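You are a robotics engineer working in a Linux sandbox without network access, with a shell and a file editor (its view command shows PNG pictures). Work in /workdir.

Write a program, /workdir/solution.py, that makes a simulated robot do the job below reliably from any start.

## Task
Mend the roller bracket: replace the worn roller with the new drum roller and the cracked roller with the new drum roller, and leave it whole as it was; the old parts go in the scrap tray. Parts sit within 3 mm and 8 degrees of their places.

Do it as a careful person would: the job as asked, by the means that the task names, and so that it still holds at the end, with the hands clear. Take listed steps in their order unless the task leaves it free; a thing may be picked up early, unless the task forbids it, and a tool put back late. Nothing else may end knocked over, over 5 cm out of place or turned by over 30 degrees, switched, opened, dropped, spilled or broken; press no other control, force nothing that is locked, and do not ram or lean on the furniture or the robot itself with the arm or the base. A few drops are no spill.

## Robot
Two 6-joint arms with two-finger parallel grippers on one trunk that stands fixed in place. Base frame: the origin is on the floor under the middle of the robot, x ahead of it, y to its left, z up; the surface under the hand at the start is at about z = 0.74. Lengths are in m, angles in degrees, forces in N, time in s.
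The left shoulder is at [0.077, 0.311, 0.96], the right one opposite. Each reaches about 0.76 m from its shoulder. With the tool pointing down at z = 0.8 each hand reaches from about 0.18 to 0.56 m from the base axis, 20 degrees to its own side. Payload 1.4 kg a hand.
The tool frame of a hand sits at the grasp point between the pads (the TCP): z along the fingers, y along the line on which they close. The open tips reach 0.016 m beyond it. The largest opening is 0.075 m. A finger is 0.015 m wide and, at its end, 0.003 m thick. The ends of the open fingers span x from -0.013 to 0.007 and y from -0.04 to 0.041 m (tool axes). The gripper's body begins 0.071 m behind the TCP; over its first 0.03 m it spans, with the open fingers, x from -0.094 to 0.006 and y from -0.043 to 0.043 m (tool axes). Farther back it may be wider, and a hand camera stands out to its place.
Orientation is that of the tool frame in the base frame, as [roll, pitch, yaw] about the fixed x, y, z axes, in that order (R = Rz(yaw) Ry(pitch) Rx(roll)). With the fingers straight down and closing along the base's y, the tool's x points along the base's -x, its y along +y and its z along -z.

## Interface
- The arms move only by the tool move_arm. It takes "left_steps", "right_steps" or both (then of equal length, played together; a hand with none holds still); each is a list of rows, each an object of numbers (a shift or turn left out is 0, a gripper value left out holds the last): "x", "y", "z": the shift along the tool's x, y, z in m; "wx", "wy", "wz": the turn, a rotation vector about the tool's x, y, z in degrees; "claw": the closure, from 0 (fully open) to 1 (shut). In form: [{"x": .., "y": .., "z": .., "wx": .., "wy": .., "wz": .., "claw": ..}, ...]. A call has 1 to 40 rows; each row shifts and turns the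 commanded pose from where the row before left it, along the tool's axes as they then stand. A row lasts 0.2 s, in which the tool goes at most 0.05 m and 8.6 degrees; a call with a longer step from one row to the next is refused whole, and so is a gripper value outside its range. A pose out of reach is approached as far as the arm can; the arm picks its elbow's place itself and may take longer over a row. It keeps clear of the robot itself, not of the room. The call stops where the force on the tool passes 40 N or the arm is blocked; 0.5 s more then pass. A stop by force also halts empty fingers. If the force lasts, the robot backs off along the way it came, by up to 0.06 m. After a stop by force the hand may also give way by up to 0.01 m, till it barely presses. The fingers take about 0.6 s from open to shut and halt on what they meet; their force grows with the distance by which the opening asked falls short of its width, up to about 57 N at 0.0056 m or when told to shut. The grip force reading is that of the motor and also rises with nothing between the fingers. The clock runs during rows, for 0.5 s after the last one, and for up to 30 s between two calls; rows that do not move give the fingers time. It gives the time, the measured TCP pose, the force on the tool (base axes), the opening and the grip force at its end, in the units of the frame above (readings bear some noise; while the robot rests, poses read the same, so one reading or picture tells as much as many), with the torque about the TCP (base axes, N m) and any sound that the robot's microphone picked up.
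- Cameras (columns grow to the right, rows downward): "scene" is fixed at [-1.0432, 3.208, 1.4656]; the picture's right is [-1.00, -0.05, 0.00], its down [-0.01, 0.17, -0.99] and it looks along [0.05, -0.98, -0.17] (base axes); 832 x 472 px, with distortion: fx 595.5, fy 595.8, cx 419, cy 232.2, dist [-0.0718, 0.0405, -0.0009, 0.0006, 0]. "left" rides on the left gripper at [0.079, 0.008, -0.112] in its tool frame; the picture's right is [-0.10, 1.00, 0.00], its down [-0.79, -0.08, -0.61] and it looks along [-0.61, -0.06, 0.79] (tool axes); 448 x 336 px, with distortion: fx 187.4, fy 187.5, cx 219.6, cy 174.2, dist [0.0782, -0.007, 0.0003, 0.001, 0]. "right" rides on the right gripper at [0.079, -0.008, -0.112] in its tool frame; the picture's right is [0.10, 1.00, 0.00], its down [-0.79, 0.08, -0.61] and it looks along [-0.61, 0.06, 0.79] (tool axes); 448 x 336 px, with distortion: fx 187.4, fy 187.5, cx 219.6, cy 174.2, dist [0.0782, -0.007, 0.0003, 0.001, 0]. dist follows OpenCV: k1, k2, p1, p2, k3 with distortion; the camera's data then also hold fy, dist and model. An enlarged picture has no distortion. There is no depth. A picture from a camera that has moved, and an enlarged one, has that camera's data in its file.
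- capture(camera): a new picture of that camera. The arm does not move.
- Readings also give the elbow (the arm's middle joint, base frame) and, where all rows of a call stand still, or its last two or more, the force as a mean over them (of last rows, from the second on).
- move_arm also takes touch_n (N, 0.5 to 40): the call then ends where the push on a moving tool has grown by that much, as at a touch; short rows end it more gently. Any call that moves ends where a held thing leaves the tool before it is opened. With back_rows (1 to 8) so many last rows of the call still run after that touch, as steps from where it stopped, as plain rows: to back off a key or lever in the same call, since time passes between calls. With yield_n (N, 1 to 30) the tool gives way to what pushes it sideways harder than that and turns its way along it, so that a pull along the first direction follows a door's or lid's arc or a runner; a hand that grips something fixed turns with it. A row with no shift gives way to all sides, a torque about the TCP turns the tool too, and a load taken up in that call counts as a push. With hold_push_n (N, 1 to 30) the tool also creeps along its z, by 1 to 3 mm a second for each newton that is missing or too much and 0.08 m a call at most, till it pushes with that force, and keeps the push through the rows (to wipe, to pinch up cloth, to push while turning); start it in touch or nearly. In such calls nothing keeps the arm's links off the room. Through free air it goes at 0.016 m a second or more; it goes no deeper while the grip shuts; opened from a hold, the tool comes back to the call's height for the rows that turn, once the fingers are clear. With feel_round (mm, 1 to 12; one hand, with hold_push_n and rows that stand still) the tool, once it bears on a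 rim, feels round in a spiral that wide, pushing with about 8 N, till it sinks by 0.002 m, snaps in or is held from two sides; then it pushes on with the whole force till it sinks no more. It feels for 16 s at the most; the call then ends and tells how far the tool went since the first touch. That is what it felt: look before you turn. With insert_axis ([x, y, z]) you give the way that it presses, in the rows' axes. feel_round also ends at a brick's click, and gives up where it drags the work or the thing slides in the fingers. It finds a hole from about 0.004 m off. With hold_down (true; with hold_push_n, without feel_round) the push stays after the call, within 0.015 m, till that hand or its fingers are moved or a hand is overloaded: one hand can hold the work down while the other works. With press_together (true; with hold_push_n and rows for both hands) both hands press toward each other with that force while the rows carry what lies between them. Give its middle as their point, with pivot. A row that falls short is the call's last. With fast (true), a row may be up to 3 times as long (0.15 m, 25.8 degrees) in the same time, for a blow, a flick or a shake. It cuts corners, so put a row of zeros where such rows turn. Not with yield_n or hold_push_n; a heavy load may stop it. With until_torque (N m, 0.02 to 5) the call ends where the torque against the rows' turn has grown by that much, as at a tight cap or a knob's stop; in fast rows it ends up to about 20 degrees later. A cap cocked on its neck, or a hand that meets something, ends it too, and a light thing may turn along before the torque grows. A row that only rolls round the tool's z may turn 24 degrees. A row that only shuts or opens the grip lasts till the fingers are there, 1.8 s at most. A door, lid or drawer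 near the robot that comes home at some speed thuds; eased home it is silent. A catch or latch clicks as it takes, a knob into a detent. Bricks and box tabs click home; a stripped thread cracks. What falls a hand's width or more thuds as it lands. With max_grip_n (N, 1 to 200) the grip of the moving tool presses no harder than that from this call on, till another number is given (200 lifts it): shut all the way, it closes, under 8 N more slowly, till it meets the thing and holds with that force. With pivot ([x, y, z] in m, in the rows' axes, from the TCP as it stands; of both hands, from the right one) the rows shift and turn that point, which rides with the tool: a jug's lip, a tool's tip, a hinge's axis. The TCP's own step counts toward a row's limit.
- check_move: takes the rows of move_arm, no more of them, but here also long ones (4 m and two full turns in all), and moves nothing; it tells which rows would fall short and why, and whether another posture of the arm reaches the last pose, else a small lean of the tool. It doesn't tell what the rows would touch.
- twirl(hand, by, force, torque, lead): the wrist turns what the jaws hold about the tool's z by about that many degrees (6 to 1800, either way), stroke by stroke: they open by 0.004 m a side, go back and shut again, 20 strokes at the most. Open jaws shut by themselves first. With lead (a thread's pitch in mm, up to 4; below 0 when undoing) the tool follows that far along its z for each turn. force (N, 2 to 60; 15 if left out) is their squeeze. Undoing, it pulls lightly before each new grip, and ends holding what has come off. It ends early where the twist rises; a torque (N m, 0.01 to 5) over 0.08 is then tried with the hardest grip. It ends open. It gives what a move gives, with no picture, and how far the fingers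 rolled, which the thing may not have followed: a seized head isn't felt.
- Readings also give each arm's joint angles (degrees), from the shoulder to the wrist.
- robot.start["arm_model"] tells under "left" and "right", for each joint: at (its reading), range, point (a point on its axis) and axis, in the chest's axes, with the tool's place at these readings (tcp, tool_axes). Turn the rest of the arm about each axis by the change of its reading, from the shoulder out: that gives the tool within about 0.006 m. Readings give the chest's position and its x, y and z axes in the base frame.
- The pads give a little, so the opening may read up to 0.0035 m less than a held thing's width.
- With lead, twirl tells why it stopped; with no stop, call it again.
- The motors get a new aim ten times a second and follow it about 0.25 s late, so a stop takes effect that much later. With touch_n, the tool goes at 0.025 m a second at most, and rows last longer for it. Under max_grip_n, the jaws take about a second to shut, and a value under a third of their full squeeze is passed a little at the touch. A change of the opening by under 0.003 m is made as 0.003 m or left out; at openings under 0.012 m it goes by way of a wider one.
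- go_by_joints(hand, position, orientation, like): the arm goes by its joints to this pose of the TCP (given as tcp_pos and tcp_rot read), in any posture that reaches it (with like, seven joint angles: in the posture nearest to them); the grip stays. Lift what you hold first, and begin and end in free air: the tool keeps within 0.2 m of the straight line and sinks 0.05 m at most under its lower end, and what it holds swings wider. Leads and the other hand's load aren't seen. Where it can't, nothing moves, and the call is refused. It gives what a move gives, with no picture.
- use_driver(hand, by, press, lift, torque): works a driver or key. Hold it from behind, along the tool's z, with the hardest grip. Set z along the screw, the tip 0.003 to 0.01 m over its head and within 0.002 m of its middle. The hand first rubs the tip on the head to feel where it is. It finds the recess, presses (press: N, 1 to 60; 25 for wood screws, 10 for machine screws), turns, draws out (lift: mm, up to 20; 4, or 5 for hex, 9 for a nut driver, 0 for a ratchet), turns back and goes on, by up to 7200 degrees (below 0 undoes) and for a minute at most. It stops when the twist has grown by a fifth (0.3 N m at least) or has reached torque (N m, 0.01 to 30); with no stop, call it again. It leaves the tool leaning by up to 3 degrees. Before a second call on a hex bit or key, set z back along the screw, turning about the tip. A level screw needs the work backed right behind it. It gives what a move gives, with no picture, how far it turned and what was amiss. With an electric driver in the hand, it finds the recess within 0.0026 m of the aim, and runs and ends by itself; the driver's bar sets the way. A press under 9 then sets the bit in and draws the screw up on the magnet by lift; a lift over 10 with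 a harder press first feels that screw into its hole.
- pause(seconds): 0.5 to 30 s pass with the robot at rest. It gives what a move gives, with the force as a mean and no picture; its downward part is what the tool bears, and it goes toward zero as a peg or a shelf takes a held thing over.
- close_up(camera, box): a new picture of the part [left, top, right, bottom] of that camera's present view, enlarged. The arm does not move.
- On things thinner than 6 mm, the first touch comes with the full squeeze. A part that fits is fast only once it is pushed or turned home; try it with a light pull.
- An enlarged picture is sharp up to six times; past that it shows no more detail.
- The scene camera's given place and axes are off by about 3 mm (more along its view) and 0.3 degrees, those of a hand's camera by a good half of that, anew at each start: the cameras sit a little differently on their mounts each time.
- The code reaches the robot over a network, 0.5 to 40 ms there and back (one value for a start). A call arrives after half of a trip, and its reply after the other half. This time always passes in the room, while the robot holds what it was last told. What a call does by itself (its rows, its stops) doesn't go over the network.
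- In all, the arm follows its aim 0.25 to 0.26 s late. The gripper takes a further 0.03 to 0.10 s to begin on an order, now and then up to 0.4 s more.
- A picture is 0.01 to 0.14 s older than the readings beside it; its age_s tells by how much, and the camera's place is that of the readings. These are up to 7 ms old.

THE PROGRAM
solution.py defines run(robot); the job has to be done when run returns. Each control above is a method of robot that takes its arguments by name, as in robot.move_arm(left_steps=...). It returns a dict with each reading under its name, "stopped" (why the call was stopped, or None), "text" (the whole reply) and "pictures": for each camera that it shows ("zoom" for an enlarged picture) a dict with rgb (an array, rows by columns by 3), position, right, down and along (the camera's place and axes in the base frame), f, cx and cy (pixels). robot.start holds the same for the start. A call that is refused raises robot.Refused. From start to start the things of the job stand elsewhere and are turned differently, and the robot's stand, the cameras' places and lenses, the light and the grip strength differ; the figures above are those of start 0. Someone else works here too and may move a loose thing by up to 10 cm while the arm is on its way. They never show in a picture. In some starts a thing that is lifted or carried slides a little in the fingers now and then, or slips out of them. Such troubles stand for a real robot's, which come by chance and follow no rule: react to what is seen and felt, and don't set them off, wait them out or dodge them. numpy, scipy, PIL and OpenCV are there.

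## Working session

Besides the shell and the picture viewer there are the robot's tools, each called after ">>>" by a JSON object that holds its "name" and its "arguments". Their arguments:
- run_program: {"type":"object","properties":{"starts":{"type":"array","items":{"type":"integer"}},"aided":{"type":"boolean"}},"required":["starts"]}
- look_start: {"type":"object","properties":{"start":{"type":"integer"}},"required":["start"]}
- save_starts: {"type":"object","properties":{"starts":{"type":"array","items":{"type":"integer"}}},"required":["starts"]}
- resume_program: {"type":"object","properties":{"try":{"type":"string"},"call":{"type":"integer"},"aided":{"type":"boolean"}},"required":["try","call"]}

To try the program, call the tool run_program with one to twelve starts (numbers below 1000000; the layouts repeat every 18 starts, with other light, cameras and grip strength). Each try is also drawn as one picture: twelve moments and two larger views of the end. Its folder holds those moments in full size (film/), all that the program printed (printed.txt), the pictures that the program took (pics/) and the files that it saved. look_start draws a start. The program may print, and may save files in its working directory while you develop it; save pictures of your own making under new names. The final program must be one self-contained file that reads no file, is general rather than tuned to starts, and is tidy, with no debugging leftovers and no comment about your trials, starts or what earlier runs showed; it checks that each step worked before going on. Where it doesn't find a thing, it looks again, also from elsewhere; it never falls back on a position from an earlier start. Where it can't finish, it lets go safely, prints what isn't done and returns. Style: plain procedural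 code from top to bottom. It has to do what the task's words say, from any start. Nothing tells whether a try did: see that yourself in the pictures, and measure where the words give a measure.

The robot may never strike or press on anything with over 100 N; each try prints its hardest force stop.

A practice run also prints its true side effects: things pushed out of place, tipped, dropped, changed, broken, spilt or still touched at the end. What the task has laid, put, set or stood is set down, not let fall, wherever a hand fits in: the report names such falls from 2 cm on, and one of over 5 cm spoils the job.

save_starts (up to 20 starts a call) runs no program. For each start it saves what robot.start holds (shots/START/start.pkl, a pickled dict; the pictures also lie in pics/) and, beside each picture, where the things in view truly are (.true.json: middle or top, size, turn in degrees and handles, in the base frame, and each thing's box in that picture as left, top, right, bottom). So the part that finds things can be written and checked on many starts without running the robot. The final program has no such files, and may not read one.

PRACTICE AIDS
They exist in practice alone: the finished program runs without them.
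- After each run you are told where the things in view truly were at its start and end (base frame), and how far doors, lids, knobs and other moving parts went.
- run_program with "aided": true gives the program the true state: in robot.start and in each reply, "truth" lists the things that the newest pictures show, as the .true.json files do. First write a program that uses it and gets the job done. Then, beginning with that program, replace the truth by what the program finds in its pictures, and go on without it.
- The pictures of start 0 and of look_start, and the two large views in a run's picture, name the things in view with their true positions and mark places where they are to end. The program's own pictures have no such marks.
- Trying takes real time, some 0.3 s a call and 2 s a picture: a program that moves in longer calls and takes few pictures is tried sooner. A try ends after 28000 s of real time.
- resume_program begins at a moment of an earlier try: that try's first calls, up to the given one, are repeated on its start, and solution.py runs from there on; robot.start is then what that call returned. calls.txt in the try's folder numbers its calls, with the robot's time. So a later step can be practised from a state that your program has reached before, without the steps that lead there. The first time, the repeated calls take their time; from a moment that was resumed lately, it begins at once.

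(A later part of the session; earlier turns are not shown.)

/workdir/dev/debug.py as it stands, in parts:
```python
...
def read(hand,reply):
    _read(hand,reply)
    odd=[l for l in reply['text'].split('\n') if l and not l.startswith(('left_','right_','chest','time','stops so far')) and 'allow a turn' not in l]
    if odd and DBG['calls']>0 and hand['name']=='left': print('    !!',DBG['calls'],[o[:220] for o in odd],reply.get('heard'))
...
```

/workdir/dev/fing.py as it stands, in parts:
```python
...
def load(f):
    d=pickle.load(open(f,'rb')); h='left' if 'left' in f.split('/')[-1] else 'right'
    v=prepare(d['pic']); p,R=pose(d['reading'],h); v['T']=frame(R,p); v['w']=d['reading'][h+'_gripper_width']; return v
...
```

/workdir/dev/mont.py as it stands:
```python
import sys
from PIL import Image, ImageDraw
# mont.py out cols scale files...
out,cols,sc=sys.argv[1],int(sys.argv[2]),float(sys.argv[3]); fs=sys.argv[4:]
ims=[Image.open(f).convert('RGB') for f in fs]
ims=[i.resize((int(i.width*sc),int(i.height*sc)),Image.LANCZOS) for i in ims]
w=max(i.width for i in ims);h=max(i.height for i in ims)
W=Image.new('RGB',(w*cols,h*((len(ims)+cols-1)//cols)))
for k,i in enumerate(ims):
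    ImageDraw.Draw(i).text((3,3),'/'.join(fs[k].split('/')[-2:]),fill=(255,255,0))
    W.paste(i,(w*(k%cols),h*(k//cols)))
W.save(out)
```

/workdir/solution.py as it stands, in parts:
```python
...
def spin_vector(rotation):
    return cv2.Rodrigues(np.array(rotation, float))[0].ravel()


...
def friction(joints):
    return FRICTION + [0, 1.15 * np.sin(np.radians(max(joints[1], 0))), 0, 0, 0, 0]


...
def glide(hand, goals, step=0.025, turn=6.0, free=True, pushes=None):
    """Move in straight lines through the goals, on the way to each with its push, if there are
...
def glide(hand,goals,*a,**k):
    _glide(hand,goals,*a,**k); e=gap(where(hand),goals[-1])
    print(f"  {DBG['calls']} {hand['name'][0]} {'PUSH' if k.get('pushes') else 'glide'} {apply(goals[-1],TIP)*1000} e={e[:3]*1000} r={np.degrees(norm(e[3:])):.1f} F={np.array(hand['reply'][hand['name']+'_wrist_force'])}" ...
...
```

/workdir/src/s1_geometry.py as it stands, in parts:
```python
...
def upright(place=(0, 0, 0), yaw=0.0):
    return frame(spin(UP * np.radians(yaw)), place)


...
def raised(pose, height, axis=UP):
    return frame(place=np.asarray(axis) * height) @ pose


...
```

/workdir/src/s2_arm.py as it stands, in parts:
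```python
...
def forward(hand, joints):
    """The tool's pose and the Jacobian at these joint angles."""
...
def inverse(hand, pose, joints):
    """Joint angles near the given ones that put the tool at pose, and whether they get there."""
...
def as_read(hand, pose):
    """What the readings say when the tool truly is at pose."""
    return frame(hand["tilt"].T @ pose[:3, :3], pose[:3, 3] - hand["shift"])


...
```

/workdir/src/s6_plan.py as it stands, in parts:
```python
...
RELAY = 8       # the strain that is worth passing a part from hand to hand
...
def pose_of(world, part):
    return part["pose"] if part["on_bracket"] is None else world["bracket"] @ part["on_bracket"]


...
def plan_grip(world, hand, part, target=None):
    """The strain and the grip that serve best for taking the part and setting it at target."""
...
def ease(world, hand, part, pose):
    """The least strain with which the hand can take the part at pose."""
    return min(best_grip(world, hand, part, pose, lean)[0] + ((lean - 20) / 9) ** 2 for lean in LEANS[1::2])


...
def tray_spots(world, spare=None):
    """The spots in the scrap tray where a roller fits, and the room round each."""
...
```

```bash
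cd /workdir; grep -A62 ' 239 l' runs/030_start48/printed.txt | grep -v 'SHORT CALL' | cut -c1-150; cat runs/030_start48/printed.txt | grep -E ' bear -(32|2[6-9]|3[01]) ' | head -3 | cut -c1-150
```

```text
  239 l jaws 0 -> 48.4 moved=[-0.5 -0.2 -0.5]
    !! 240 ["left hand out of reach, approached as far as the arm can: row 6 (row 6: the arm would meet the robot's body; short by 0.021 m and 4.0 deg
Trying again: the left arm did not get there: row 6 (row 6: the arm would meet the robot's body; short by 0.021 m and 4.0 degrees).
# recover clip call 241 real 1040 cpu 53
  242 r jaws 75 -> 75.0 moved=[0.6 0.8 0.3]
  244 l jaws 48 -> 49.3 moved=[ 0.  -0.5  0.4]
    !! 245 ['stopped in row 6 (left hand): the held thing left the tool; the commanded pose is now the measured one'] None
Trying again: the left arm did not get there: stopped in row 6 (left hand): the held thing left the tool; the commanded pose is now the measured one.
# recover clip call 246 real 1087 cpu 53
  247 r jaws 75 -> 75.0 moved=[-0.3 -0.4  0.1]
  249 l jaws 48 -> 47.9 moved=[0.4 0.5 0.1]
  250 l glide [373.9  86.5 845.1] e=[0.3 0.2 0.3] r=0.2 F=[-0.5 -0.9 -4.3]
  252 l glide [280. 470. 970.] e=[ 0.4  0.5 -0.3] r=0.3 F=[-3.7 -4.5 -3.1]
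  253 r glide [390.1 -43.8 940. ] e=[-0.6  1.4  1. ] r=0.4 F=[-6.7 -6.8 -3.5]
    v254 search_bracket 0.57/962 d=[3.9 2.6 2. ] r=[ 3.4 -0.7  0.5]
    v255 bracket 0.69/471 d=[1.6 1.6 0.2] r=[ 0.2 -0.1  0.1]
    v255 onshaft 0.74 d=[-0.5 -0.5  1.6] r=[0.7 0.4 0.2]
# advance clip aside call 255 real 1112 cpu 57
  route right  lean 20
  256 l jaws 68 -> 67.8 moved=[ 0.6 -0.5  0.1]
  257 l glide [374.7  94.5 849. ] e=[-0.6 -0.7 -1.4] r=0.3 F=[-3.3  2.9 -0.3]
    v258 bracket 0.69/716 d=[-0.3 -9.3  0.7] r=[ 0.1 -0.3 -0.8]
  259 l glide [373.8  85.3 822. ] e=[2.1 0.8 1.4] r=0.2 F=[1.2 0.6 3.3]
    v260 bracket 0.66/696 d=[-0.6 -0.1 -0.4] r=[ 0.   0.1 -0. ]
  261 l settle 1 [2.6 0.8 1.8] -> [ 1.8 -0.   2.2] r=[-0.3  0.1 -0.1] True
  262 l glide [373.3  85.2 774.5] e=[-0.  -0.1 -1.1] r=0.2 F=[0.  1.3 3.3]
    v263 bracket 0.58/448 d=[-1.3  0.2 -0.7] r=[0.1 0.6 0.2]
  264 l jaws 0 -> 47.3 moved=[ 0.6 -0.3  0.7]
    !! 265 ["left hand out of reach, approached as far as the arm can: row 7 (row 7: the arm would meet the robot's body; short by 0.023 m and 5.0 deg
Trying again: the left arm did not get there: row 7 (row 7: the arm would meet the robot's body; short by 0.023 m and 5.0 degrees).
# recover clip call 266 real 1158 cpu 59
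  267 r jaws 75 -> 75.0 moved=[ 0.8 -0.8  0.8]
  269 r glide [ 280. -470.  970.] e=[-1.  -0.1  2. ] r=0.1 F=[-3.5  3.8 -3.8]
  270 l jaws 47 -> 47.3 moved=[ 0.3 -0.1  0.3]
    !! 271 ['heard: pop'] pop
  271 l glide [374.1  84.5 845.3] e=[-29.5  19.8 -26. ] r=8.3 F=[-3.5  3.  -5.7]
Trying again: the left hand is caught.
# recover clip call 271 real 1259 cpu 59
  272 r jaws 75 -> 75.0 moved=[ 0.  -0.1  0.3]
  274 l jaws 47 -> 47.0 moved=[-1.7  1.  -1.4]
  275 l glide [341.3 106.9 844.3] e=[-2.4  1.6 -2.7] r=0.9 F=[ 0.3 -0.4 -4.9]
    !! 277 ['heard: thud'] thud
  277 l glide [280. 470. 970.] e=[-1.4 -2.3  1.6] r=0.6 F=[-4.2 -4.4 -3.6]
  278 r glide [389.3 -45.  940. ] e=[-1.   2.6 -0.3] r=0.4 F=[-5.6 -5.3 -3. ]
    v279 search_bracket 0.45/1100 d=[0.2 4.2 1.8] r=[ 0.1 -0.4 -4.3]
    v280 bracket 0.63/476 d=[ 0.2  2.3 -2.1] r=[-0.2 -0.   0.1]
    v280 onshaft 0.80 d=[-0.3 -0.5  1.5] r=[-0.1 -0.4 -0.3]
# advance clip aside call 280 real 1354 cpu 63
  route right  lean 20
    !! 281 ['heard: thud'] thud
  281 l jaws 68 -> 68.0 moved=[ 0.7 -0.5  0.2]
  282 l glide [342.5 116.4 849. ] e=[ 2.2 -0.1  1. ] r=0.4 F=[-0.9  1.6  1.2]
    v283 bracket 0.42/751 d=[ -1.4 -14.9   3. ] r=[ 2.1 -0.1  1.2]
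Trying again: the idler pulley is not where it was.
# recover clip call 283 real 1366 cpu 64
  284 r jaws 75 -> 75.0 moved=[ 0.8 -0.6  0.5]
  286 r glide [ 280. -470.  970.] e=[-1.3  0.2  1.7] r=0.4 F=[-2.4  3.3 -2.7]
  287 l jaws 68 -> 68.0 moved=[0.2 0.9 0.1]
  289 l glide [280. 470. 970.] e=[-0.4 -0.2 -1. ] r=0.1 F=[-4.4 -2.9 -3.5]
  290 r glide [349.9 -14.7 940. ] e=[-2.1 -0.6 -2. ] r=0.3 F=[-5.9 -5.9 -2.7]
  38 r bear -29 d=[ -7.4  -6.9 -14.3] L=[-2.7 -3.3 -2.1] R=[-0.7  2.3 23. ] w=47.6
```

```bash
cd /workdir; grep -A48 'advance worn roller' runs/030_start45/printed.txt | grep -v 'SHORT CALL' | head -52| cut -c1-330
```

```text
# advance worn roller tray call 84 real 460 cpu 32
  route right  lean 40
  85 l glide [280. 470. 970.] e=[1.2 1.6 1.1] r=0.4 F=[ 1.1 -1.  -2.8]
  86 r jaws 75 -> 74.9 moved=[0.9 1.2 0.4]
  87 r glide [420.6 222.5 849. ] e=[-1.6  0.5 -1.6] r=0.2 F=[ -7.6 -12.   -1.9]
    v88 bracket 0.68/260 d=[-5.9  9.1  3. ] r=[-0.3  0.1 -1.9]
  89 r glide [419. 232. 822.] e=[ 2.2  1.1 10.4] r=1.4 F=[3.3 4.4 0. ]
    v90 bracket 0.66/250 d=[ 0.2 -0.   1.8] r=[ 0.2 -0.2 -0.3]
  96 r settle 6 [1.9 1.7 8.4] -> [ 1.   1.  -0.5] r=[ 0.1 -0.2  0.4] True
  97 r glide [419.6 231.7 769.5] e=[-1.9 -1.4 -8.1] r=1.1 F=[0.7 1.  2. ]
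    v98 bracket 0.60/253 d=[-1.7  0.2 -1.1] r=[-0.1  0.1  0.1]
  103 r settle 5 [-0.2 -1.8 -7.4] -> [ 3.5  1.9 -3.7] r=[-1.8  0.5 -0.3] False
  104 r jaws 0 -> 56.2 moved=[-0.7 -0.7 -1.3]
  105 r glide [420.5 233.  801. ] e=[  2.    2.5 -12.7] r=0.4 F=[-1.1 -1.1 -0.8]
    v106 bracket 0.29/90 d=[ 8.6 12.8 -7.7] r=[ 0.3  0.2 -0.6]
  washer False [[4.36, -0.03, -0.01], [4.59, -0.02, 0.01]]
  107 r glide [420.5 233.  767. ] e=[-1.5 -1.6  4.4] r=1.1 F=[ 9.6 16.5  4.3]
  108 r PUSH [420.5 233.  781. ] e=[ 2.1 -3.9 -9. ] r=1.3 F=[-3.7 -1.7 -5. ]
  109 r jaws 0 -> 56.2 moved=[-3.   0.4 -6.7] z=19.7
  110 r glide [420.5 233.  801. ] e=[ -3.6  -4.5 -37.1] r=2.4 F=[ 2.5  1.3 -4.6]
    v111 bracket 0.78/66 d=[-1.4 -4.6 -1. ] r=[ 0.3 -0.1  0.5]
  washer False [[nan, nan, nan], [4.43, -0.02, 0.0]]
    !! 112 ["right hand out of reach, approached as far as the arm can: row 10 (row 10: the arm would meet the robot's body; short by 0.005 m and 1.0 degrees)", 'stopped in row 11 (right hand): the force on the tool passed its limit at 45 N (the readings are from after the stop); the commanded pose is now the measured one'] None
Trying again: the right arm did not get there: stopped in row 11 (right hand): the force on the tool passed its limit at 45 N (the readings are from after the stop); the commanded pose is now the measured one.
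# recover worn roller call 113 real 666 cpu 37
  114 l jaws 75 -> 74.9 moved=[ 0.1 -0.3  0. ]
  116 r jaws 0 -> 56.2 moved=[0.7 0.9 0.4] z=19.8
  117 r glide [420.5 233.1 844.9] e=[ -0.9  -4.2 -30.5] r=0.1 F=[ 3.6  4.5 -2.3]
Trying again: the right hand is caught.
# recover worn roller call 117 real 720 cpu 37
  118 l jaws 75 -> 74.9 moved=[0.1 0.  0.1]
  120 r jaws 0 -> 56.2 moved=[0.5 0.8 5.6] z=74.6
  121 r glide [419.9 230.  845. ] e=[ -1.9  -2.2 -27.8] r=0.4 F=[-2.8 -3.7  2.2]
Trying again: the right hand is caught.
# recover worn roller call 121 real 751 cpu 37
  122 l jaws 75 -> 74.9 moved=[ 0.3 -0.3  0. ]
  124 r jaws 0 -> 56.2 moved=[0.9 1.7 2.3] z=74.0
  125 r glide [418.8 229.5 845. ] e=[-1.8 -3.  -3. ] r=0.2 F=[-2.2 -2.3  1. ]
    v127 search_bracket 0.21/993 d=[-26.8 -38.2   7.9] r=[-7.1 11.7  2.5]
# advance worn roller tray call 127 real 794 cpu 40
  128 r glide [ 480.1 -208.4  830.3] e=[-3.4 -2.  -2.6] r=1.2 F=[1.2 1.2 1.4]
    tray [ 540. -195.] 10 was [ 550. -195.] 10
  130 r glide [ 558.7 -192.7  774.3] e=[-5.9 -1.3 -6.8] r=1.2 F=[-7.   0.   1.5]
    v131 held 0.67/155 d=[ 2.3 -0.6  2.4] r=[-0.1 -0.7  0. ]
  132 r glide [ 556.5 -192.1  748.9] e=[-0.8  0.5 -1.1] r=0.2 F=[-4.5 -1.7  0.5]
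  133 r glide [ 556.5 -192.1  741.8] e=[-0.6 -0.7  0.8] r=0.3 F=[-2.2  0.   2.9]
  134 r glide [ 556.5 -192.1  736.6] e=[4.3 1.  5.7] r=1.1 F=[-1.8 -0.9  5.7]
  135 r jaws 0 -> 56.2 moved=[ 0.6 -0.2  0.9] z=0.5
  136 r jaws 75 -> 74.9 moved=[ 0.  -0.2  0. ] z=4.0
  137 r glide [ 561.7 -191.5  800.8] e=[2.4 0.1 2.2] r=0.7 F=[-0.9 -0.1 -3.6]
    v138 loose 0.66/204 d=[-0.6 -1.2  0. ] r=[-0.8  1.1 -0. ]
# advance new roller 0 call 138 real 856 cpu 44
```

```bash
cd /workdir; python3 - <<'E'
import re,glob,numpy as np
rows={}
for f in sorted(glob.glob('runs/0[1-3][0-9]_*/printed.txt')):
    if int(f[5:8])<12: continue
    for l in open(f):
        m=re.match(r'\s+(\d+) ([lr]) glide \[(.*?)\] e=\[(.*?)\] r=([\d.]+)',l)
        if m:
            t=np.array(m[3].split(),float); e=np.array(m[4].split(),float); s=1 if m[2]=='l' else -1
            h=np.degrees(np.arctan2(311-s*t[1],t[0]-77)); r=np.hypot(311-s*t[1],t[0]-77)
            if h>46: rows.setdefault((round(h/2)*2,round(r/20)*20,m[2],f[5:16]),[]).append(abs(e[2]))
for k in sorted(rows): print(k,len(rows[k]),round(np.median(rows[k]),1),round(max(rows[k]),1),end=' ; ')
E
ls runs/030_start45/film
```

```text
(46, 400, 'l', '030_start46') 3 0.3 1.0 ; (46, 400, 'r', '017_start37') 3 1.5 5.5 ; (46, 400, 'r', '025_start42') 3 0.5 0.9 ; (46, 440, 'r', '017_start39') 3 1.2 1.3 ; (46, 440, 'r', '030_start50') 2 0.0 0.1 ; (46, 480, 'l', '030_start44') 4 0.5 0.8 ; (46, 540, 'r', '030_start46') 3 0.6 1.4 ; (46, 560, 'r', '025_start40') 3 0.8 1.5 ; (46, 560, 'r', '026_start40') 2 1.2 1.7 ; (46, 600, 'l', '030_start46') 4 7.1 16.0 ; (48, 380, 'r', '030_start49') 3 1.5 4.2 ; (48, 400, 'r', '017_start37') 1 0.7 0.7 ; (48, 400, 'r', '030_start48') 3 0.9 2.0 ; (48, 400, 'r', '030_start49') 1 0.7 0.7 ; (48, 520, 'r', '030_start49') 1 1.1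 1.1 ; (48, 540, 'r', '030_start44') 9 1.3 4.7 ; (48, 600, 'r', '017_start38') 2 9.5 16.1 ; (48, 600, 'r', '025_start41') 1 1.8 1.8 ; (48, 620, 'r', '017_start38') 1 6.7 6.7 ; (48, 620, 'r', '025_start42') 1 2.8 2.8 ; (50, 420, 'l', '030_start49') 1 1.0 1.0 ; (50, 440, 'l', '017_start39') 4 0.8 1.9 ; (50, 440, 'r', '030_start46') 4 1.4 6.0 ; (50, 460, 'r', '025_start41') 1 1.2 1.2 ; (50, 480, 'r', '025_start41') 3 1.0 2.0 ; (50, 520, 'r', '030_start49') 1 1.2 1.2 ; (50, 560, 'l', '030_start46') 1 6.9 6.9 ; (50, 600, 'r', '017_start37') 4 0.8 3.1 ; (50, 600, 'r', '017_start38') 1 0.6 0.6 ; (50, 600, 'r', '025_start41') 8 3.0 9.2 ; (50, 620, 'r', '025_start42') 4 5.0 10.1 ; (52, 440, 'l', '030_start49') 3 1.6 2.5 ; (52, 440, 'r', '030_start50') 1 3.2 3.2 ; (52, 460, 'r', '030_start50') 3 0.4 1.1 ; (52, 500, 'r', '030_start48') 1 1.9 1.9 ; (52, 520, 'r', '030_start45') 4 1.2 2.3 ; (52, 520, 'r', '030_start49') 2 1.6 2.4 ; (52, 580, 'l', '030_start44') 9 1.9 5.8 ; (54, 440, 'r', '017_start36') 1 0.5 0.5 ; (54, 460, 'l', '025_start41') 11 1.2 5.6 ; (54, 500, 'r', '030_start48') 3 0.8 1.0 ; (54, 580, 'l', '030_start44') 1 0.2 0.2 ; (54, 600, 'l', '030_start44') 7 3.0 5.9 ; (54, 640, 'r', '030_start46') 4 2.2 4.0 ; (54, 640, 'r', '030_start49') 6 3.6 17.2 ; (56, 440, 'l', '025_start41') 1 0.2 0.2 ; (56, 440, 'r', '017_start36') 2 1.2 1.8 ; (56, 460, 'l', '025_start41') 2 0.4 0.6 ; (56, 460, 'r', '017_start36') 1 0.3 0.3 ; (56, 620, 'r', '030_start48') 1 0.2 0.2 ; (56, 640, 'r', '030_start49') 6 3.3 15.8 ; (56, 660, 'r', '030_start49') 1 10.8 10.8 ; (58, 480, 'r', '017_start37') 3 1.6 3.0 ; (58, 520, 'r', '017_start39') 4 1.7 7.1 ; (58, 520, 'r', '023_start39') 8 4.0 9.6 ; (58, 520, 'r', '024_start39') 8 4.4 11.0 ; (58, 600, 'r', '025_start40') 7 2.0 8.3 ; (58, 620, 'r', '030_start48')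 4 3.5 6.0 ; (58, 640, 'r', '030_start45') 9 10.4 37.1 ; (60, 480, 'r', '017_start37') 1 2.8 2.8 ; 00_0s.png
01_54s.png
02_76s.png
03_115s.png
04_165s.png
05_238s.png
06_296s.png
07_408s.png
08_565s.png
09_739s.png
10_828s.png
11_965s.png
```

View /workdir/runs/030_start45/film.png

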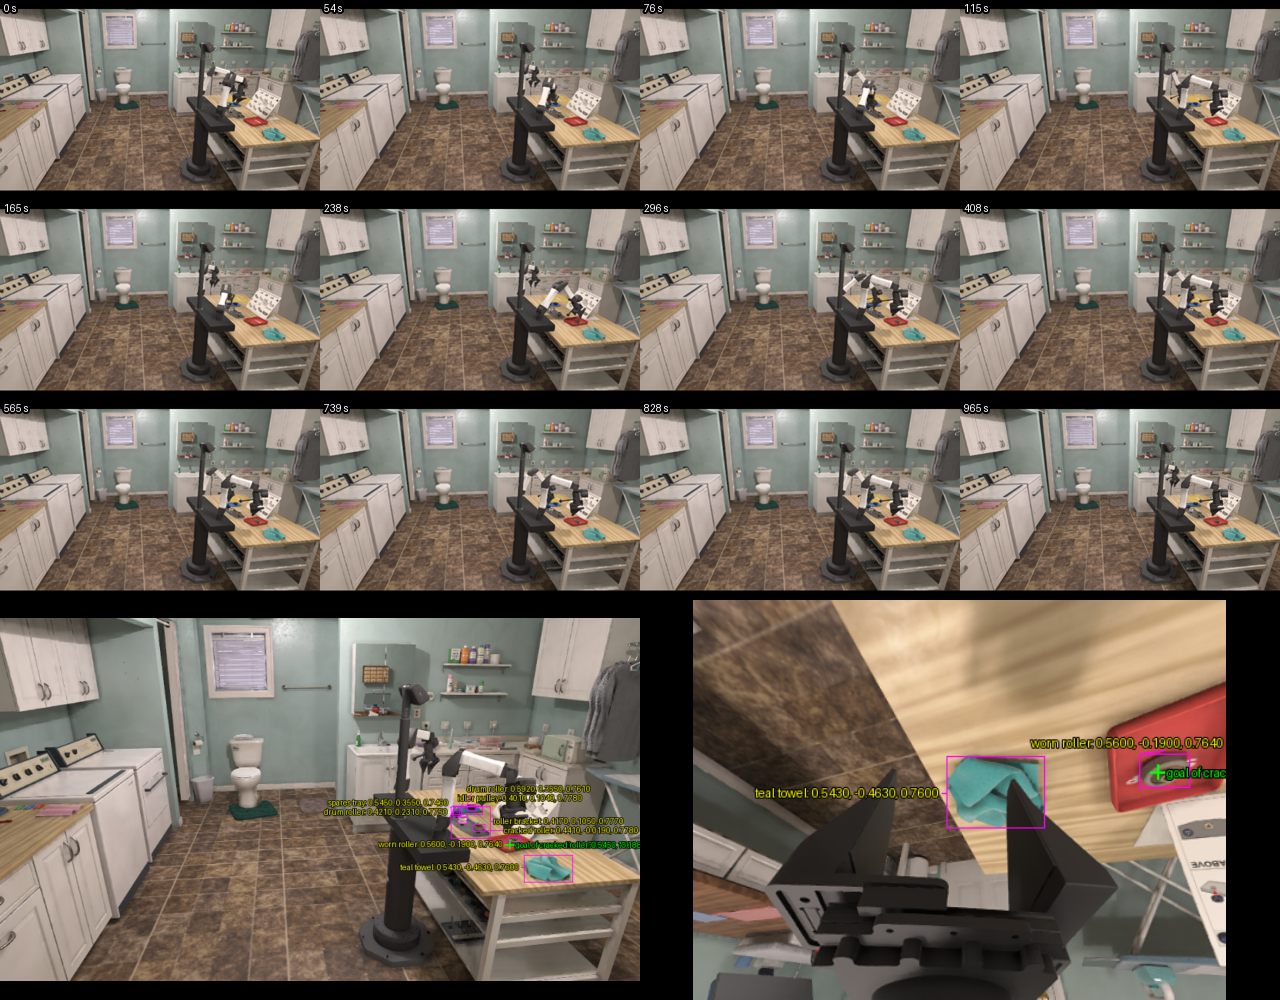

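```bash
cd /workdir; cat > dev/t_post.py <<'E'
exec(open('/workdir/dev/lib.py').read())
import re
for d,n in (('030_start45',84),('030_start49',0),('030_start46',0),('030_start48',0)):
    txt=open(f'/workdir/runs/{d}/printed.txt').read()
    n=n or int(re.search(r'# advance worn roller tray call (\d+)',txt)[1])
    world,tag=pickle.load(open(f'/workdir/runs/{d}/state{n:03d}.pkl','rb')); part=world['parts'][tag[1]]
    spots,room=tray_spots(world); target=upright(spots[np.argmin(norm(spots[:, :2], axis=1) - 2 * np.minimum(room, 0.06))])
    h=world['hands'][1]; c,g=plan_grip(world,h,part,target); c2,_=plan_grip(world,h['other'],part)
    T=pose_of(world,part)@g; r=T[:2,3]-h['points'][0,:2]; j=np.array([-np.degrees(np.arctan2(r[1],r[0])),35,95,35,90,0])
    for up in (0,0.036,0.075):
        j,ok=inverse(h,as_read(h,raised(T,up)),j); print(d,round(c,1),'relay',round(c2+RELAY+ease(world,h,part,target),1),j.round(),ok,'mm/deg',(forward(h,j)[1][2,1:4]*17.45).round(1))
print(h['range'], h['points'])
E
python3 dev/t_post.py; sed -n '104,112p' runs/030_start45/calls.txt | tr '\n' ';'; echo;  grep -B16 -A3 'Trying again: the fingers missed the worn' runs/030_start49/printed.txt | cut -c1-140;  grep -B12 -A1 'Trying again: the fingers missed' runs/030_start44/printed.txt | cut -c1-140
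```

```text
030_start45 9.0 relay 9.5 [57. 69. 48. 25. 96.  6.] True mm/deg [-10.6  -6.3  -2. ]
030_start45 9.0 relay 9.5 [57. 66. 44. 31. 96.  6.] True mm/deg [-10.6  -6.4  -2. ]
030_start45 9.0 relay 9.5 [57. 65. 37. 39. 96.  6.] True mm/deg [-10.6  -6.4  -2. ]
030_start49 5.8 relay 9.0 [53. 67. 47. 26. 90.  2.] True mm/deg [-10.7  -6.4  -2.1]
030_start49 5.8 relay 9.0 [53. 65. 43. 32. 90.  2.] True mm/deg [-10.7  -6.5  -2.1]
030_start49 5.8 relay 9.0 [53. 65. 34. 41. 90.  2.] True mm/deg [-10.7  -6.5  -2.1]
104 177.5 s move_arm;105 179.8 s move_arm;106 179.8 s close_up;107 181.9 s move_arm;108 187.3 s move_arm;109 189.1 s move_arm;110 191.5 s move_arm;111 191.5 s close_up;112 194.4 s move_arm;
  88 l jaws 44 -> 44.2 moved=[-0.4 -0.9  0.3] z=0.3
  89 l glide [537.3 220.5 766.7] e=[ 0.4 -0.5  0.7] r=0.1 F=[-0.3 -0.4 -4.3]
    v90 loose 0.81/106 d=[ 1.3  0.4 -1.3] r=[-0.1 -0.5 -0. ]
# advance worn roller tray call 90 real 548 cpu 32
  route right  lean 35
  91 l glide [280. 470. 970.] e=[-3.1  1.6 -0.2] r=0.7 F=[ 0.2 -0.8 -2.7]
  92 r jaws 75 -> 74.8 moved=[0.8 0.5 0.8]
  93 r glide [440.9 207.4 849. ] e=[-3.6  7.3 -1.1] r=0.7 F=[-2.8 -3.3 -0.2]
    v94 bracket 0.65/267 d=[5.  9.9 1.1] r=[ 0.1  0.  -0.9]
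  95 r glide [447.9 217.  822. ] e=[ 3.4 -2.4 10.9] r=0.9 F=[ 6.1  7.  -0.5]
    v96 bracket 0.65/259 d=[ 6.1 -1.7  1.5] r=[ 0.1 -0.3 -0.4]
  104 r settle 8 [-2.9 -0.5  9.3] -> [-2.6 -4.2 -9.5] r=[ 0.8 -0.4 -0.3] False
  105 r glide [454.4 215.1 769.5] e=[ 4.1  0.9 17.2] r=1.9 F=[-3.6 -4.6  4.4]
    v106 bracket 0.58/251 d=[-12.5   3.8   0.4] r=[-1.   0.5 -0.2]
  111 r settle 5 [16.  -3.3 18.7] -> [ 2.5  4.3 18. ] r=[ 3.9 -1.   1.3] False
  112 r jaws 0 -> 16.9 moved=[-4.3  8.4  5.4]
Trying again: the fingers missed the worn roller.
# recover worn roller call 112 real 657 cpu 35
  113 l jaws 75 -> 75.0 moved=[ 0.1 -0.1 -0.3]
  115 r jaws 75 -> 74.7 moved=[ 0.3 -5.  -5.8]
    v422 onshaft 0.59 d=[-0.3 -0.   0.9] r=[ 0.2 -0.2  0. ]
# advance clip 1 call 422 real 2369 cpu 76
  route right  lean 20
  423 r jaws 46 -> 46.8 moved=[-0.5 -1.1 -0.5]
  424 r glide [ 337.4 -216.8  784. ] e=[-2.   0.7  0.2] r=0.4 F=[ 4.6  2.9 -1.2]
    v425 loose 0.80/139 d=[ 0.  -0.4  0.9] r=[ 0.   0.  -0.1]
  426 r glide [ 337.5 -217.2  757. ] e=[-1.4 -1.   0. ] r=0.2 F=[0.6 0.9 3.4]
    v427 loose 0.73/138 d=[-0.2 -0.4 -1.2] r=[0.1 0.1 0.3]
  428 r glide [ 337.2 -217.6  741.5] e=[-3.7 -0.6 -0.2] r=0.5 F=[-0.2  0.6  6.2]
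    v429 loose 0.70/140 d=[-0.6  0.7  0. ] r=[-0.   0.2  0.3]
  434 r settle 5 [-3.2 -1.3 -0.7] -> [7.5 2.1 2.8] r=[ 0.3 -1.1 -0.2] False
  435 r jaws 0 -> 0.0 moved=[-0.1  0.3  0.1]
Trying again: the fingers missed the clip.
# recover clip call 435 real 2394 cpu 77Traceback (most recent call last):
  File "/workdir/dev/t_post.py", line 9, in <module>
    T=pose_of(world,part)@g; r=T[:2,3]-h['points'][0,:2]; j=np.array([-np.degrees(np.arctan2(r[1],r[0])),35,95,35,90,0])
      ~~~~~~~~~~~~~~~~~~~^~
ValueError: matmul: Input operand 1 does not have enough dimensions (has 0, gufunc core with signature (n?,k),(k,m?)->(n?,m?) requires 1)
```

```bash
cd /workdir; grep 'SHORT' runs/030_start4[45]/printed.txt | cut -c1-120; python3 dev/mont.py /tmp/m1.png 4 0.55 runs/030_start45/v{098,106,111}_bracket.jpg runs/030_start45/v127*.jpg runs/030_start49/v{094,096,106}_bracket.jpg runs/030_start44/v429*.jpg; python3 - <<'E'
from PIL import Image
im=Image.open('/workdir/runs/030_start45/film/04_165s.png'); print(im.size); w,h=im.size
im.crop((int(w*.5),int(h*.1),int(w*.95),int(h*.8))).resize((900,790),Image.LANCZOS).save('/tmp/m2.png')
E
```

```text
runs/030_start44/printed.txt:    !! SHORT CALL 228 6 1.6 None ['stopped', 'text', 'time', "left joints allow a turn abou
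(640, 400)
```

View /tmp/m1.png

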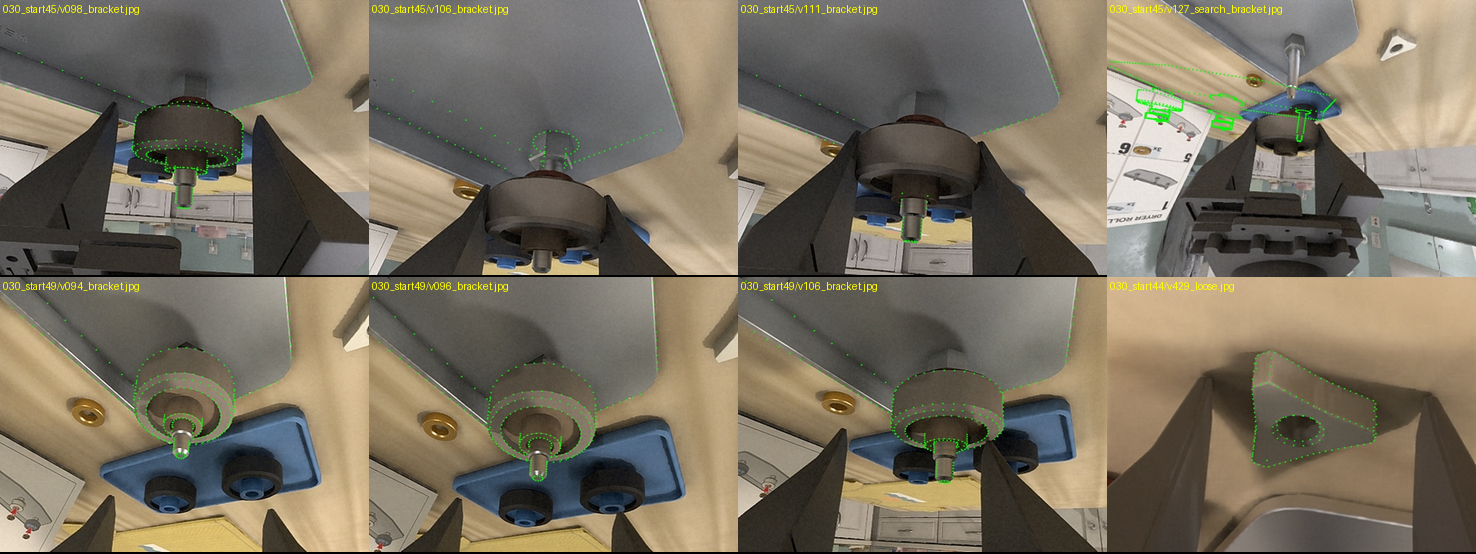

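View /tmp/m2.png

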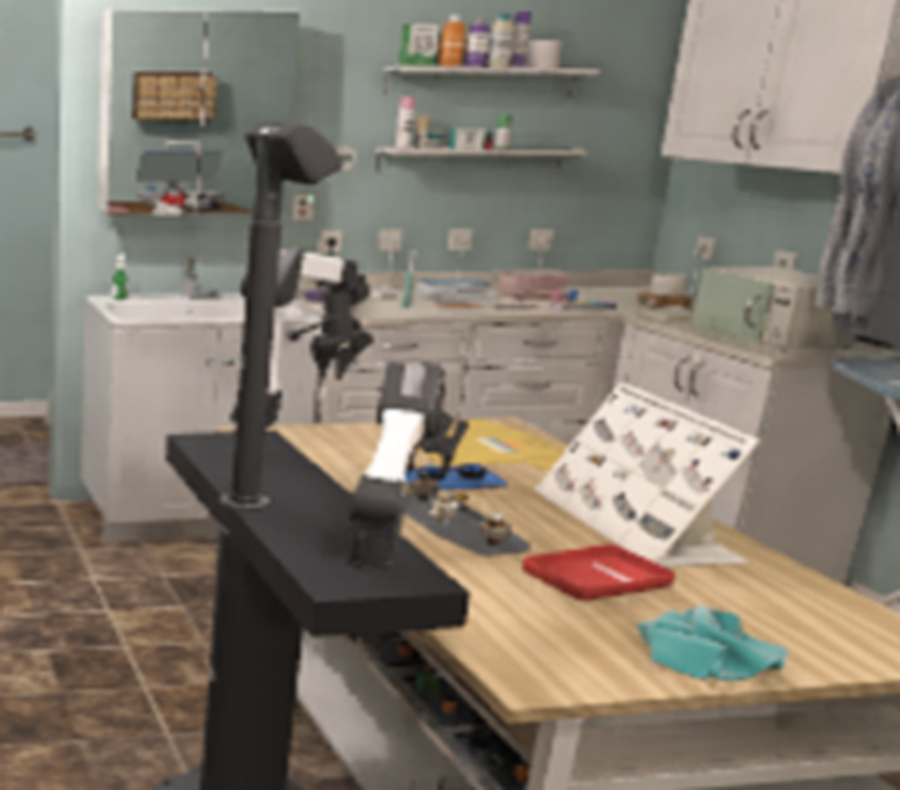

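```bash
cd /workdir; cat > dev/t_wild.py <<'E'
exec(open('/workdir/dev/lib.py').read())
d='/workdir/runs/030_start45/'
world,tag=pickle.load(open(d+'state084.pkl','rb')); h=world['hands'][1]
w2,_=pickle.load(open(d+'state113.pkl','rb')); h2=w2['hands'][1]
print('sag',h['sag'],h2['sag'],h2['joints'],h2['reply']['right_joint angles'],h2['shift'],np.degrees(spin_vector(h2['tilt'])), np.linalg.svd(h2['tilt'])[1], np.linalg.svd(h['aim'][:3,:3])[1])
v=pickle.load(open(d+'v111_bracket.pkl','rb'))['view']; v0=pickle.load(open(d+'v098_bracket.pkl','rb'))['view']
h2['pose']=v['read']; h2['joints'],ok=inverse(h2,v['read'],h2['joints']); print(h2['joints'],ok)
start=raised(v0['tool'],0.003)
j,_=inverse(h2,as_read(h2,raised(start,0.036)),h2['joints']); print(j)
h2['aim']=forward(h2,j+h2['sag']+np.sign(j-h2['joints'])*friction(j))[0]
def ask(hand,c,/,**k):
    for r in k['right_steps']: print(np.array(list(r.values()))*([1000]*3+[1]*3)[:len(r)])
    return dict(stopped=None)
glide(h2,[raised(start,0.002)],0.005,free=False)
print(h2['range'].T)
E
python3 dev/t_wild.py; grep -n -A3 'def leave_washer' -A16 runs/030_start45/solution.py | head -20; sed -n '/^  110 r glide/,/^# recover/p' runs/030_start45/printed.txt | cut -c1-100
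```

```text
sag [-0.   -0.2  -0.23 -0.14 -0.01 -0.11] [-0.04 -0.23 -0.26 -0.14 -0.01 -0.12] [57.96 77.59 29.24 36.81 99.39  8.82] [58.0, 77.6, 0.0, 29.3, 36.8, 99.4, 8.9] [-0. -0. -0.] [ 1.03  0.25 -2.53] [1. 1. 1.] [1. 1. 1.]
[57.96 83.68 16.01 46.26 99.2   8.75] True
[57.68 70.9  35.09 36.35 98.08  8.54]
[21.46  0.38 26.18 -0.   -0.01  0.  ]
[0.]
[[-148.  -88.    2.  -88.    2. -118.]
 [ 173.  118.  175.   88.  178.  118.]]
1397:def leave_washer(world, hand, shaft):
1398-    """Raise a roller on its shaft.  If the washer clings to it, rub that off against the shaft."""
1399-    start = where(hand)
1400-    for force, top, turn in ((0, 0, 0), (5, 0.018, 0), (5, 0.048, 45), (7, 0.048, 135), (8, 0.048, 270)):
1401-        if force:
1402-            glide(hand, [raised(start, 0.002)], 0.005, free=False)
1403-            heights = np.arange(0.004, top, 0.002)
1404-            glide(hand, [raised(start, height) for height in heights], 0.001, free=False,
1405-                  pushes=[force * bearing(turn + 45 * index) + UP for index in range(len(heights))])
1406-            jaws(hand, 0)
1407-        glide(hand, [raised(start, 0.036)], 0.005, free=False)
1408-        if shows_washer(world, hand, shaft):
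1409-            return
1410-    glide(hand, [start], 0.005, free=False)
1411-    raise Trouble("the washer would not stay on its seat")
1412-
1413-
  110 r glide [420.5 233.  801. ] e=[ -3.6  -4.5 -37.1] r=2.4 F=[ 2.5  1.3 -4.6]
    v111 bracket 0.78/66 d=[-1.4 -4.6 -1. ] r=[ 0.3 -0.1  0.5]
  washer False [[nan, nan, nan], [4.43, -0.02, 0.0]]
    !! 112 ["right hand out of reach, approached as far as the arm can: row 10 (row 10: the arm woul
Trying again: the right arm did not get there: stopped in row 11 (right hand): the force on the tool
# recover worn roller call 113 real 666 cpu 37
```

```bash
cd /workdir; grep -B13 -A26 'Trying again: the cracked' runs/030_start46/printed.txt | grep -vE 'search_part 0\.[0-4]|jaws 75 -> .*\]$' | cut -c1-125; grep -A9 '    tray' runs/030_start46/printed.txt | head -11 | cut -c1-125
```

```text
  washer True [[4.15, 1.17, 0.26], [4.65, 0.26, -0.02]]
  394 r glide [452.4  73.3 840.1] e=[-2.9 -2.1 -6.8] r=1.1 F=[ 0.  -0.4 -3.4]
    v395 held 0.63/170 d=[1.  1.2 2.1] r=[-0.3 -0.3  0. ]
  396 r glide [ 428.3 -116.7  832.1] e=[-2.5  0.2 -1.8] r=0.6 F=[-0.4 -0.2  2.6]
    tray [ 500. -125.] -6 was [ 505. -125.] -8
  398 r glide [ 552.3 -132.7  776.1] e=[-5.1 -0.1 -5.5] r=1.1 F=[-0.2  1.2  2. ]
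    v399 held 0.61/170 d=[ 0.4 -0.2 -0. ] r=[-0.3 -0.1  0. ]
  400 r glide [ 551.9 -132.5  753.1] e=[-2.7 -0.7 -4.1] r=0.6 F=[-1.5 -0.2  2. ]
  401 r glide [ 551.9 -132.5  743. ] e=[-1.9  0.2  4.6] r=0.4 F=[-0.6  0.5  4.8]
  402 r jaws 0 -> 55.8 moved=[-0.1  1.5  1.6] z=2.0
  403 r jaws 75 -> 74.8 moved=[0.1 0.  0.1] z=4.1
  404 r glide [ 549.9 -130.8  805.2] e=[ 0.  -0.3 -0.8] r=0.1 F=[-0.2 -1.2 -3.2]
    v405 loose 0.65/213 d=[1.4 0.  0.7] r=[-0.4 -1.   0. ]
Trying again: the cracked roller does not stand in the scrap tray.
# recover cracked roller call 405 real 2464 cpu 111
  409 r glide [ 548.6 -131.2  843.7] e=[-0.4 -0.3 -1.7] r=0.1 F=[ 0.  -0.8 -4.2]
  411 r glide [ 280. -470.  970.] e=[-0.2 -1.3  1.1] r=0.1 F=[-2.2  3.8 -3. ]
  412 r glide [ 476.2 -157.   940. ] e=[-0.5  4.3  0.4] r=0.5 F=[-8.9 -2.2 -3.9]
    v413 search_bracket 0.56/755 d=[ 0.5  4.9 -2.5] r=[-0.   0.1 -0.4]
    v414 bracket 0.44/448 d=[ 0.8  2.2 -0.4] r=[ 0.1 -0.1 -0. ]
    v419 search_part 0.77/80 d=[1.5 0.7 0.4] r=[ 0.  -0.5 -0. ]
    v422 search_part 0.72/214 d=[ 0.8 -0.7 -1. ] r=[-0.4  0.2  0. ]
# advance cracked roller tray call 423 real 2499 cpu 116
# advance new roller 1 call 423 real 2499 cpu 116
  route left  lean 20
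  424 r glide [ 280. -470.  970.] e=[-0.2  0.7  1.5] r=0.3 F=[-2.8  3.7 -4.2]
  426 l glide [543.  454.8 813. ] e=[ -9.7   0.7 -11.6] r=2.0 F=[-9.6 -2.  -0.5]
    v427 loose 0.71/213 d=[-4.6 -4.4  1. ] r=[-1.4 -0.2  0. ]
  428 l glide [538.1 452.2 786. ] e=[-5.4  3.3 -9.6] r=1.7 F=[-0.8  0.5  2.6]
    v429 loose 0.72/212 d=[-0.8  0.3  0. ] r=[-0.3  0.   0. ]
  435 l settle 6 [-5.   3.2 -9.7] -> [-0.9 -0.1 -3.3] r=[0.7 0.1 0. ] True
    tray [ 505. -125.] -8 was [ 505. -125.] -8
  108 l glide [ 491.1 -119.4  776. ] e=[-2.4  1.7 -7.6] r=1.1 F=[-5.5  4.3 -0.6]
    v109 held 0.50/168 d=[ 0.  -0.1  0.4] r=[-0.8  0.2  0. ]
  110 l glide [ 491.1 -119.4  752.6] e=[-2.2 -0.6  1.7] r=0.3 F=[-0.2  0.8  8.6]
  111 l glide [ 491.1 -119.4  748.3] e=[-0.6 -0.2  6.6] r=0.1 F=[-9.7  7.6  4. ]
  112 l jaws 0 -> 56.0 moved=[-1.  -1.2  0.6] z=8.9
  113 l jaws 75 -> 75.0 moved=[-1.   0.4 -2. ] z=2.0
  114 l glide [ 488.4 -120.5  802.6] e=[ -2.8   4.6 -16. ] r=1.4 F=[-4.6  4.2  0.4]
    v115 loose 0.58/208 d=[0.4 2.6 1.7] r=[ 0.9 -1.4  0. ]
# advance new roller 0 call 115 real 769 cpu 80
--
```

```bash
cd /workdir; sed -n '/# advance clip 1/,$p' runs/030_start49/printed.txt | grep -E 'offset|held|Trying|PUSH|route|settle' | cut -c1-190 | sed 's/array//; s/  */ /g' | head -40
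```

```text
 route right lean 20
 468 r settle 1 [2. 3.4 0.1] -> [ 0.1 0.7 -0.2] r=[-0.6 0.1 0.4] True
 472 r settle 2 [1.5 1.7 0.1] -> [-0. 0.4 -0. ] r=[-0.4 0.2 0.2] True
 v475 held 0.59/106 d=[-1. -0.1 0.1] r=[-0.6 0.6 2.2]
 v478 held 0.57/105 d=[-1.5 -0.9 1. ] r=[-2. 1.4 1.7]
 offset [ 3.9 -16.4 35.5] axis [ 8.8 -13.1 31. ] tip [30.2 1.2 11. ] true [([0.462, -0.055, 0.844], 1)] 
 v481 held 0.56/104 d=[-0.5 0. 0.8] r=[-0.8 0.3 1.7]
 offset [ 2.7 1.9 19.1] axis [-0.1 0.1 21.5] tip [11.8 8.2 11. ] true [([0.461, -0.037, 0.827], 2)] 
 487 r settle 5 [2.7 1.9 3.1] -> [-0.4 -0.1 1.1] r=[ 0.5 -0.7 0.4] True
 v491 held 0.60/106 d=[-1.2 -1.4 1.2] r=[-1.8 0.8 1.5]
 offset [1.3 0.9 8. ] axis [ 0. -0. 9.3] tip [-1.8 -1.3 11. ] true [([0.459, -0.038, 0.816], 0)] W
 493 r PUSH [451.4 -21.8 811.4] e=[-0.2 -2.3 1.8] r=0.8 F=[-4.2 -3.8 3.1]
 v497 held 0.60/106 d=[ 2. 1.2 -1.7] r=[-1.7 0.7 1.6]
 offset [-1.8 -1.1 11. ] axis [-0. 0.1 9.4] tip [-1.7 -1.1 11. ] true [([0.459, -0.038, 0.816], 0)] W
 499 r PUSH [452.1 -23.3 811.3] e=[-0.2 -1.4 2.3] r=0.7 F=[-3.1 -1.8 3.4]
 v503 held 0.61/107 d=[ 1.5 1.1 -1.5] r=[-2. 0.5 1.2]
 offset [-1.7 -1.2 11.1] axis [ 0. -0. 9.5] tip [-1.6 -1.1 11. ] true [([0.459, -0.038, 0.816], 0)] W
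 505 r PUSH [452.1 -22.9 811.5] e=[ 0.3 -1.8 2.1] r=0.9 F=[-6.1 -2.7 1.4]
 v509 held 0.61/104 d=[ 1.7 1.6 -1.7] r=[-1.8 0.6 1.5]
 offset [-1.9 -1.1 11.1] axis [-0.1 0.1 9.4] tip [-1.8 -1.1 11. ] true [([0.459, -0.037, 0.816], 0)] W
 511 r PUSH [452.7 -23.7 811.6] e=[ 1. -1.8 2.8] r=0.8 F=[-6.4 -3.6 1.7]
 v515 held 0.60/105 d=[ 1.7 1.1 -1.5] r=[-1.9 1. 1.6]
 offset [-1.7 -1.1 11. ] axis [-0.1 0.1 9.5] tip [-1.7 -1. 11. ] true [([0.46, -0.037, 0.816], 0)] W
 517 r PUSH [452.8 -23.7 811.6] e=[ 2.1 -1.7 3.4] r=0.6 F=[-5.6 -3.4 3.7]
 v521 held 0.62/104 d=[ 1.3 1.1 -1.6] r=[-1.9 0.9 1.5]
 offset [-1.5 -1. 10.9] axis [ 0. -0. 9.6] tip [-1.5 -1.1 11. ] true [([0.46, -0.037, 0.816], 0)] W
 523 r PUSH [453. -23.8 811.7] e=[ 1.6 -1. 2.9] r=0.5 F=[-9.9 -7.8 2.8]
 v527 held 0.61/105 d=[ 1.9 1.2 -1.7] r=[-1.8 0.6 1.3]
 offset [-1.6 -1.3 11.2] axis [ 0.1 -0.1 9.6] tip [-1.4 -1.1 11. ] true [([0.46, -0.037, 0.816], 0)] W
Trying again: the clip did not go down the shaft.
 v537 held 0.58/105 d=[ 2.6 1.3 -1.7] r=[-2. 1.2 1.7]
 offset [-1.9 -2.9 38.5] axis [ 0.8 -1.1 36. ] tip [27.6 17.2 11. ] true [([0.46, -0.039, 0.843], 0)] 
 v540 held 0.59/105 d=[ 1.5 1.3 -1.9] r=[-1.7 1. 1.4]
 offset [ 0.9 -1.1 19.7] axis [ 0.8 -1.2 19.8] tip [10.6 5.5 11. ] true [([0.462, -0.037, 0.825], 1)] 
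 542 r settle 1 [ 0.9 -1.1 3.7] -> [ 0.1 -0.4 2.9] r=[ 0.4 -0.3 -0.1] True
 v546 held 0.60/104 d=[ 1.5 1.3 -1.7] r=[-1.8 0.9 1.5]
 offset [-0.7 -1.7 11.6] axis [ 0.6 -0.8 10.5] tip [-0. -1.2 11. ] true [([0.461, -0.038, 0.817], 1)] W
 548 r PUSH [452.9 -24.7 812.3] e=[-3.7 2.9 1.2] r=0.9 F=[-2.9 -4.7 0.4]
 v554 held 0.63/105 d=[ 1.3 0.7 -1.1] r=[-1.7 0.9 1.9]
 offset [-1.4 -1.2 2.6] axis [ 0.1 -0.2 1.2] tip [-10.4 -7.4 11. ] true [([0.46, -0.038, 0.808], 1)] W
```

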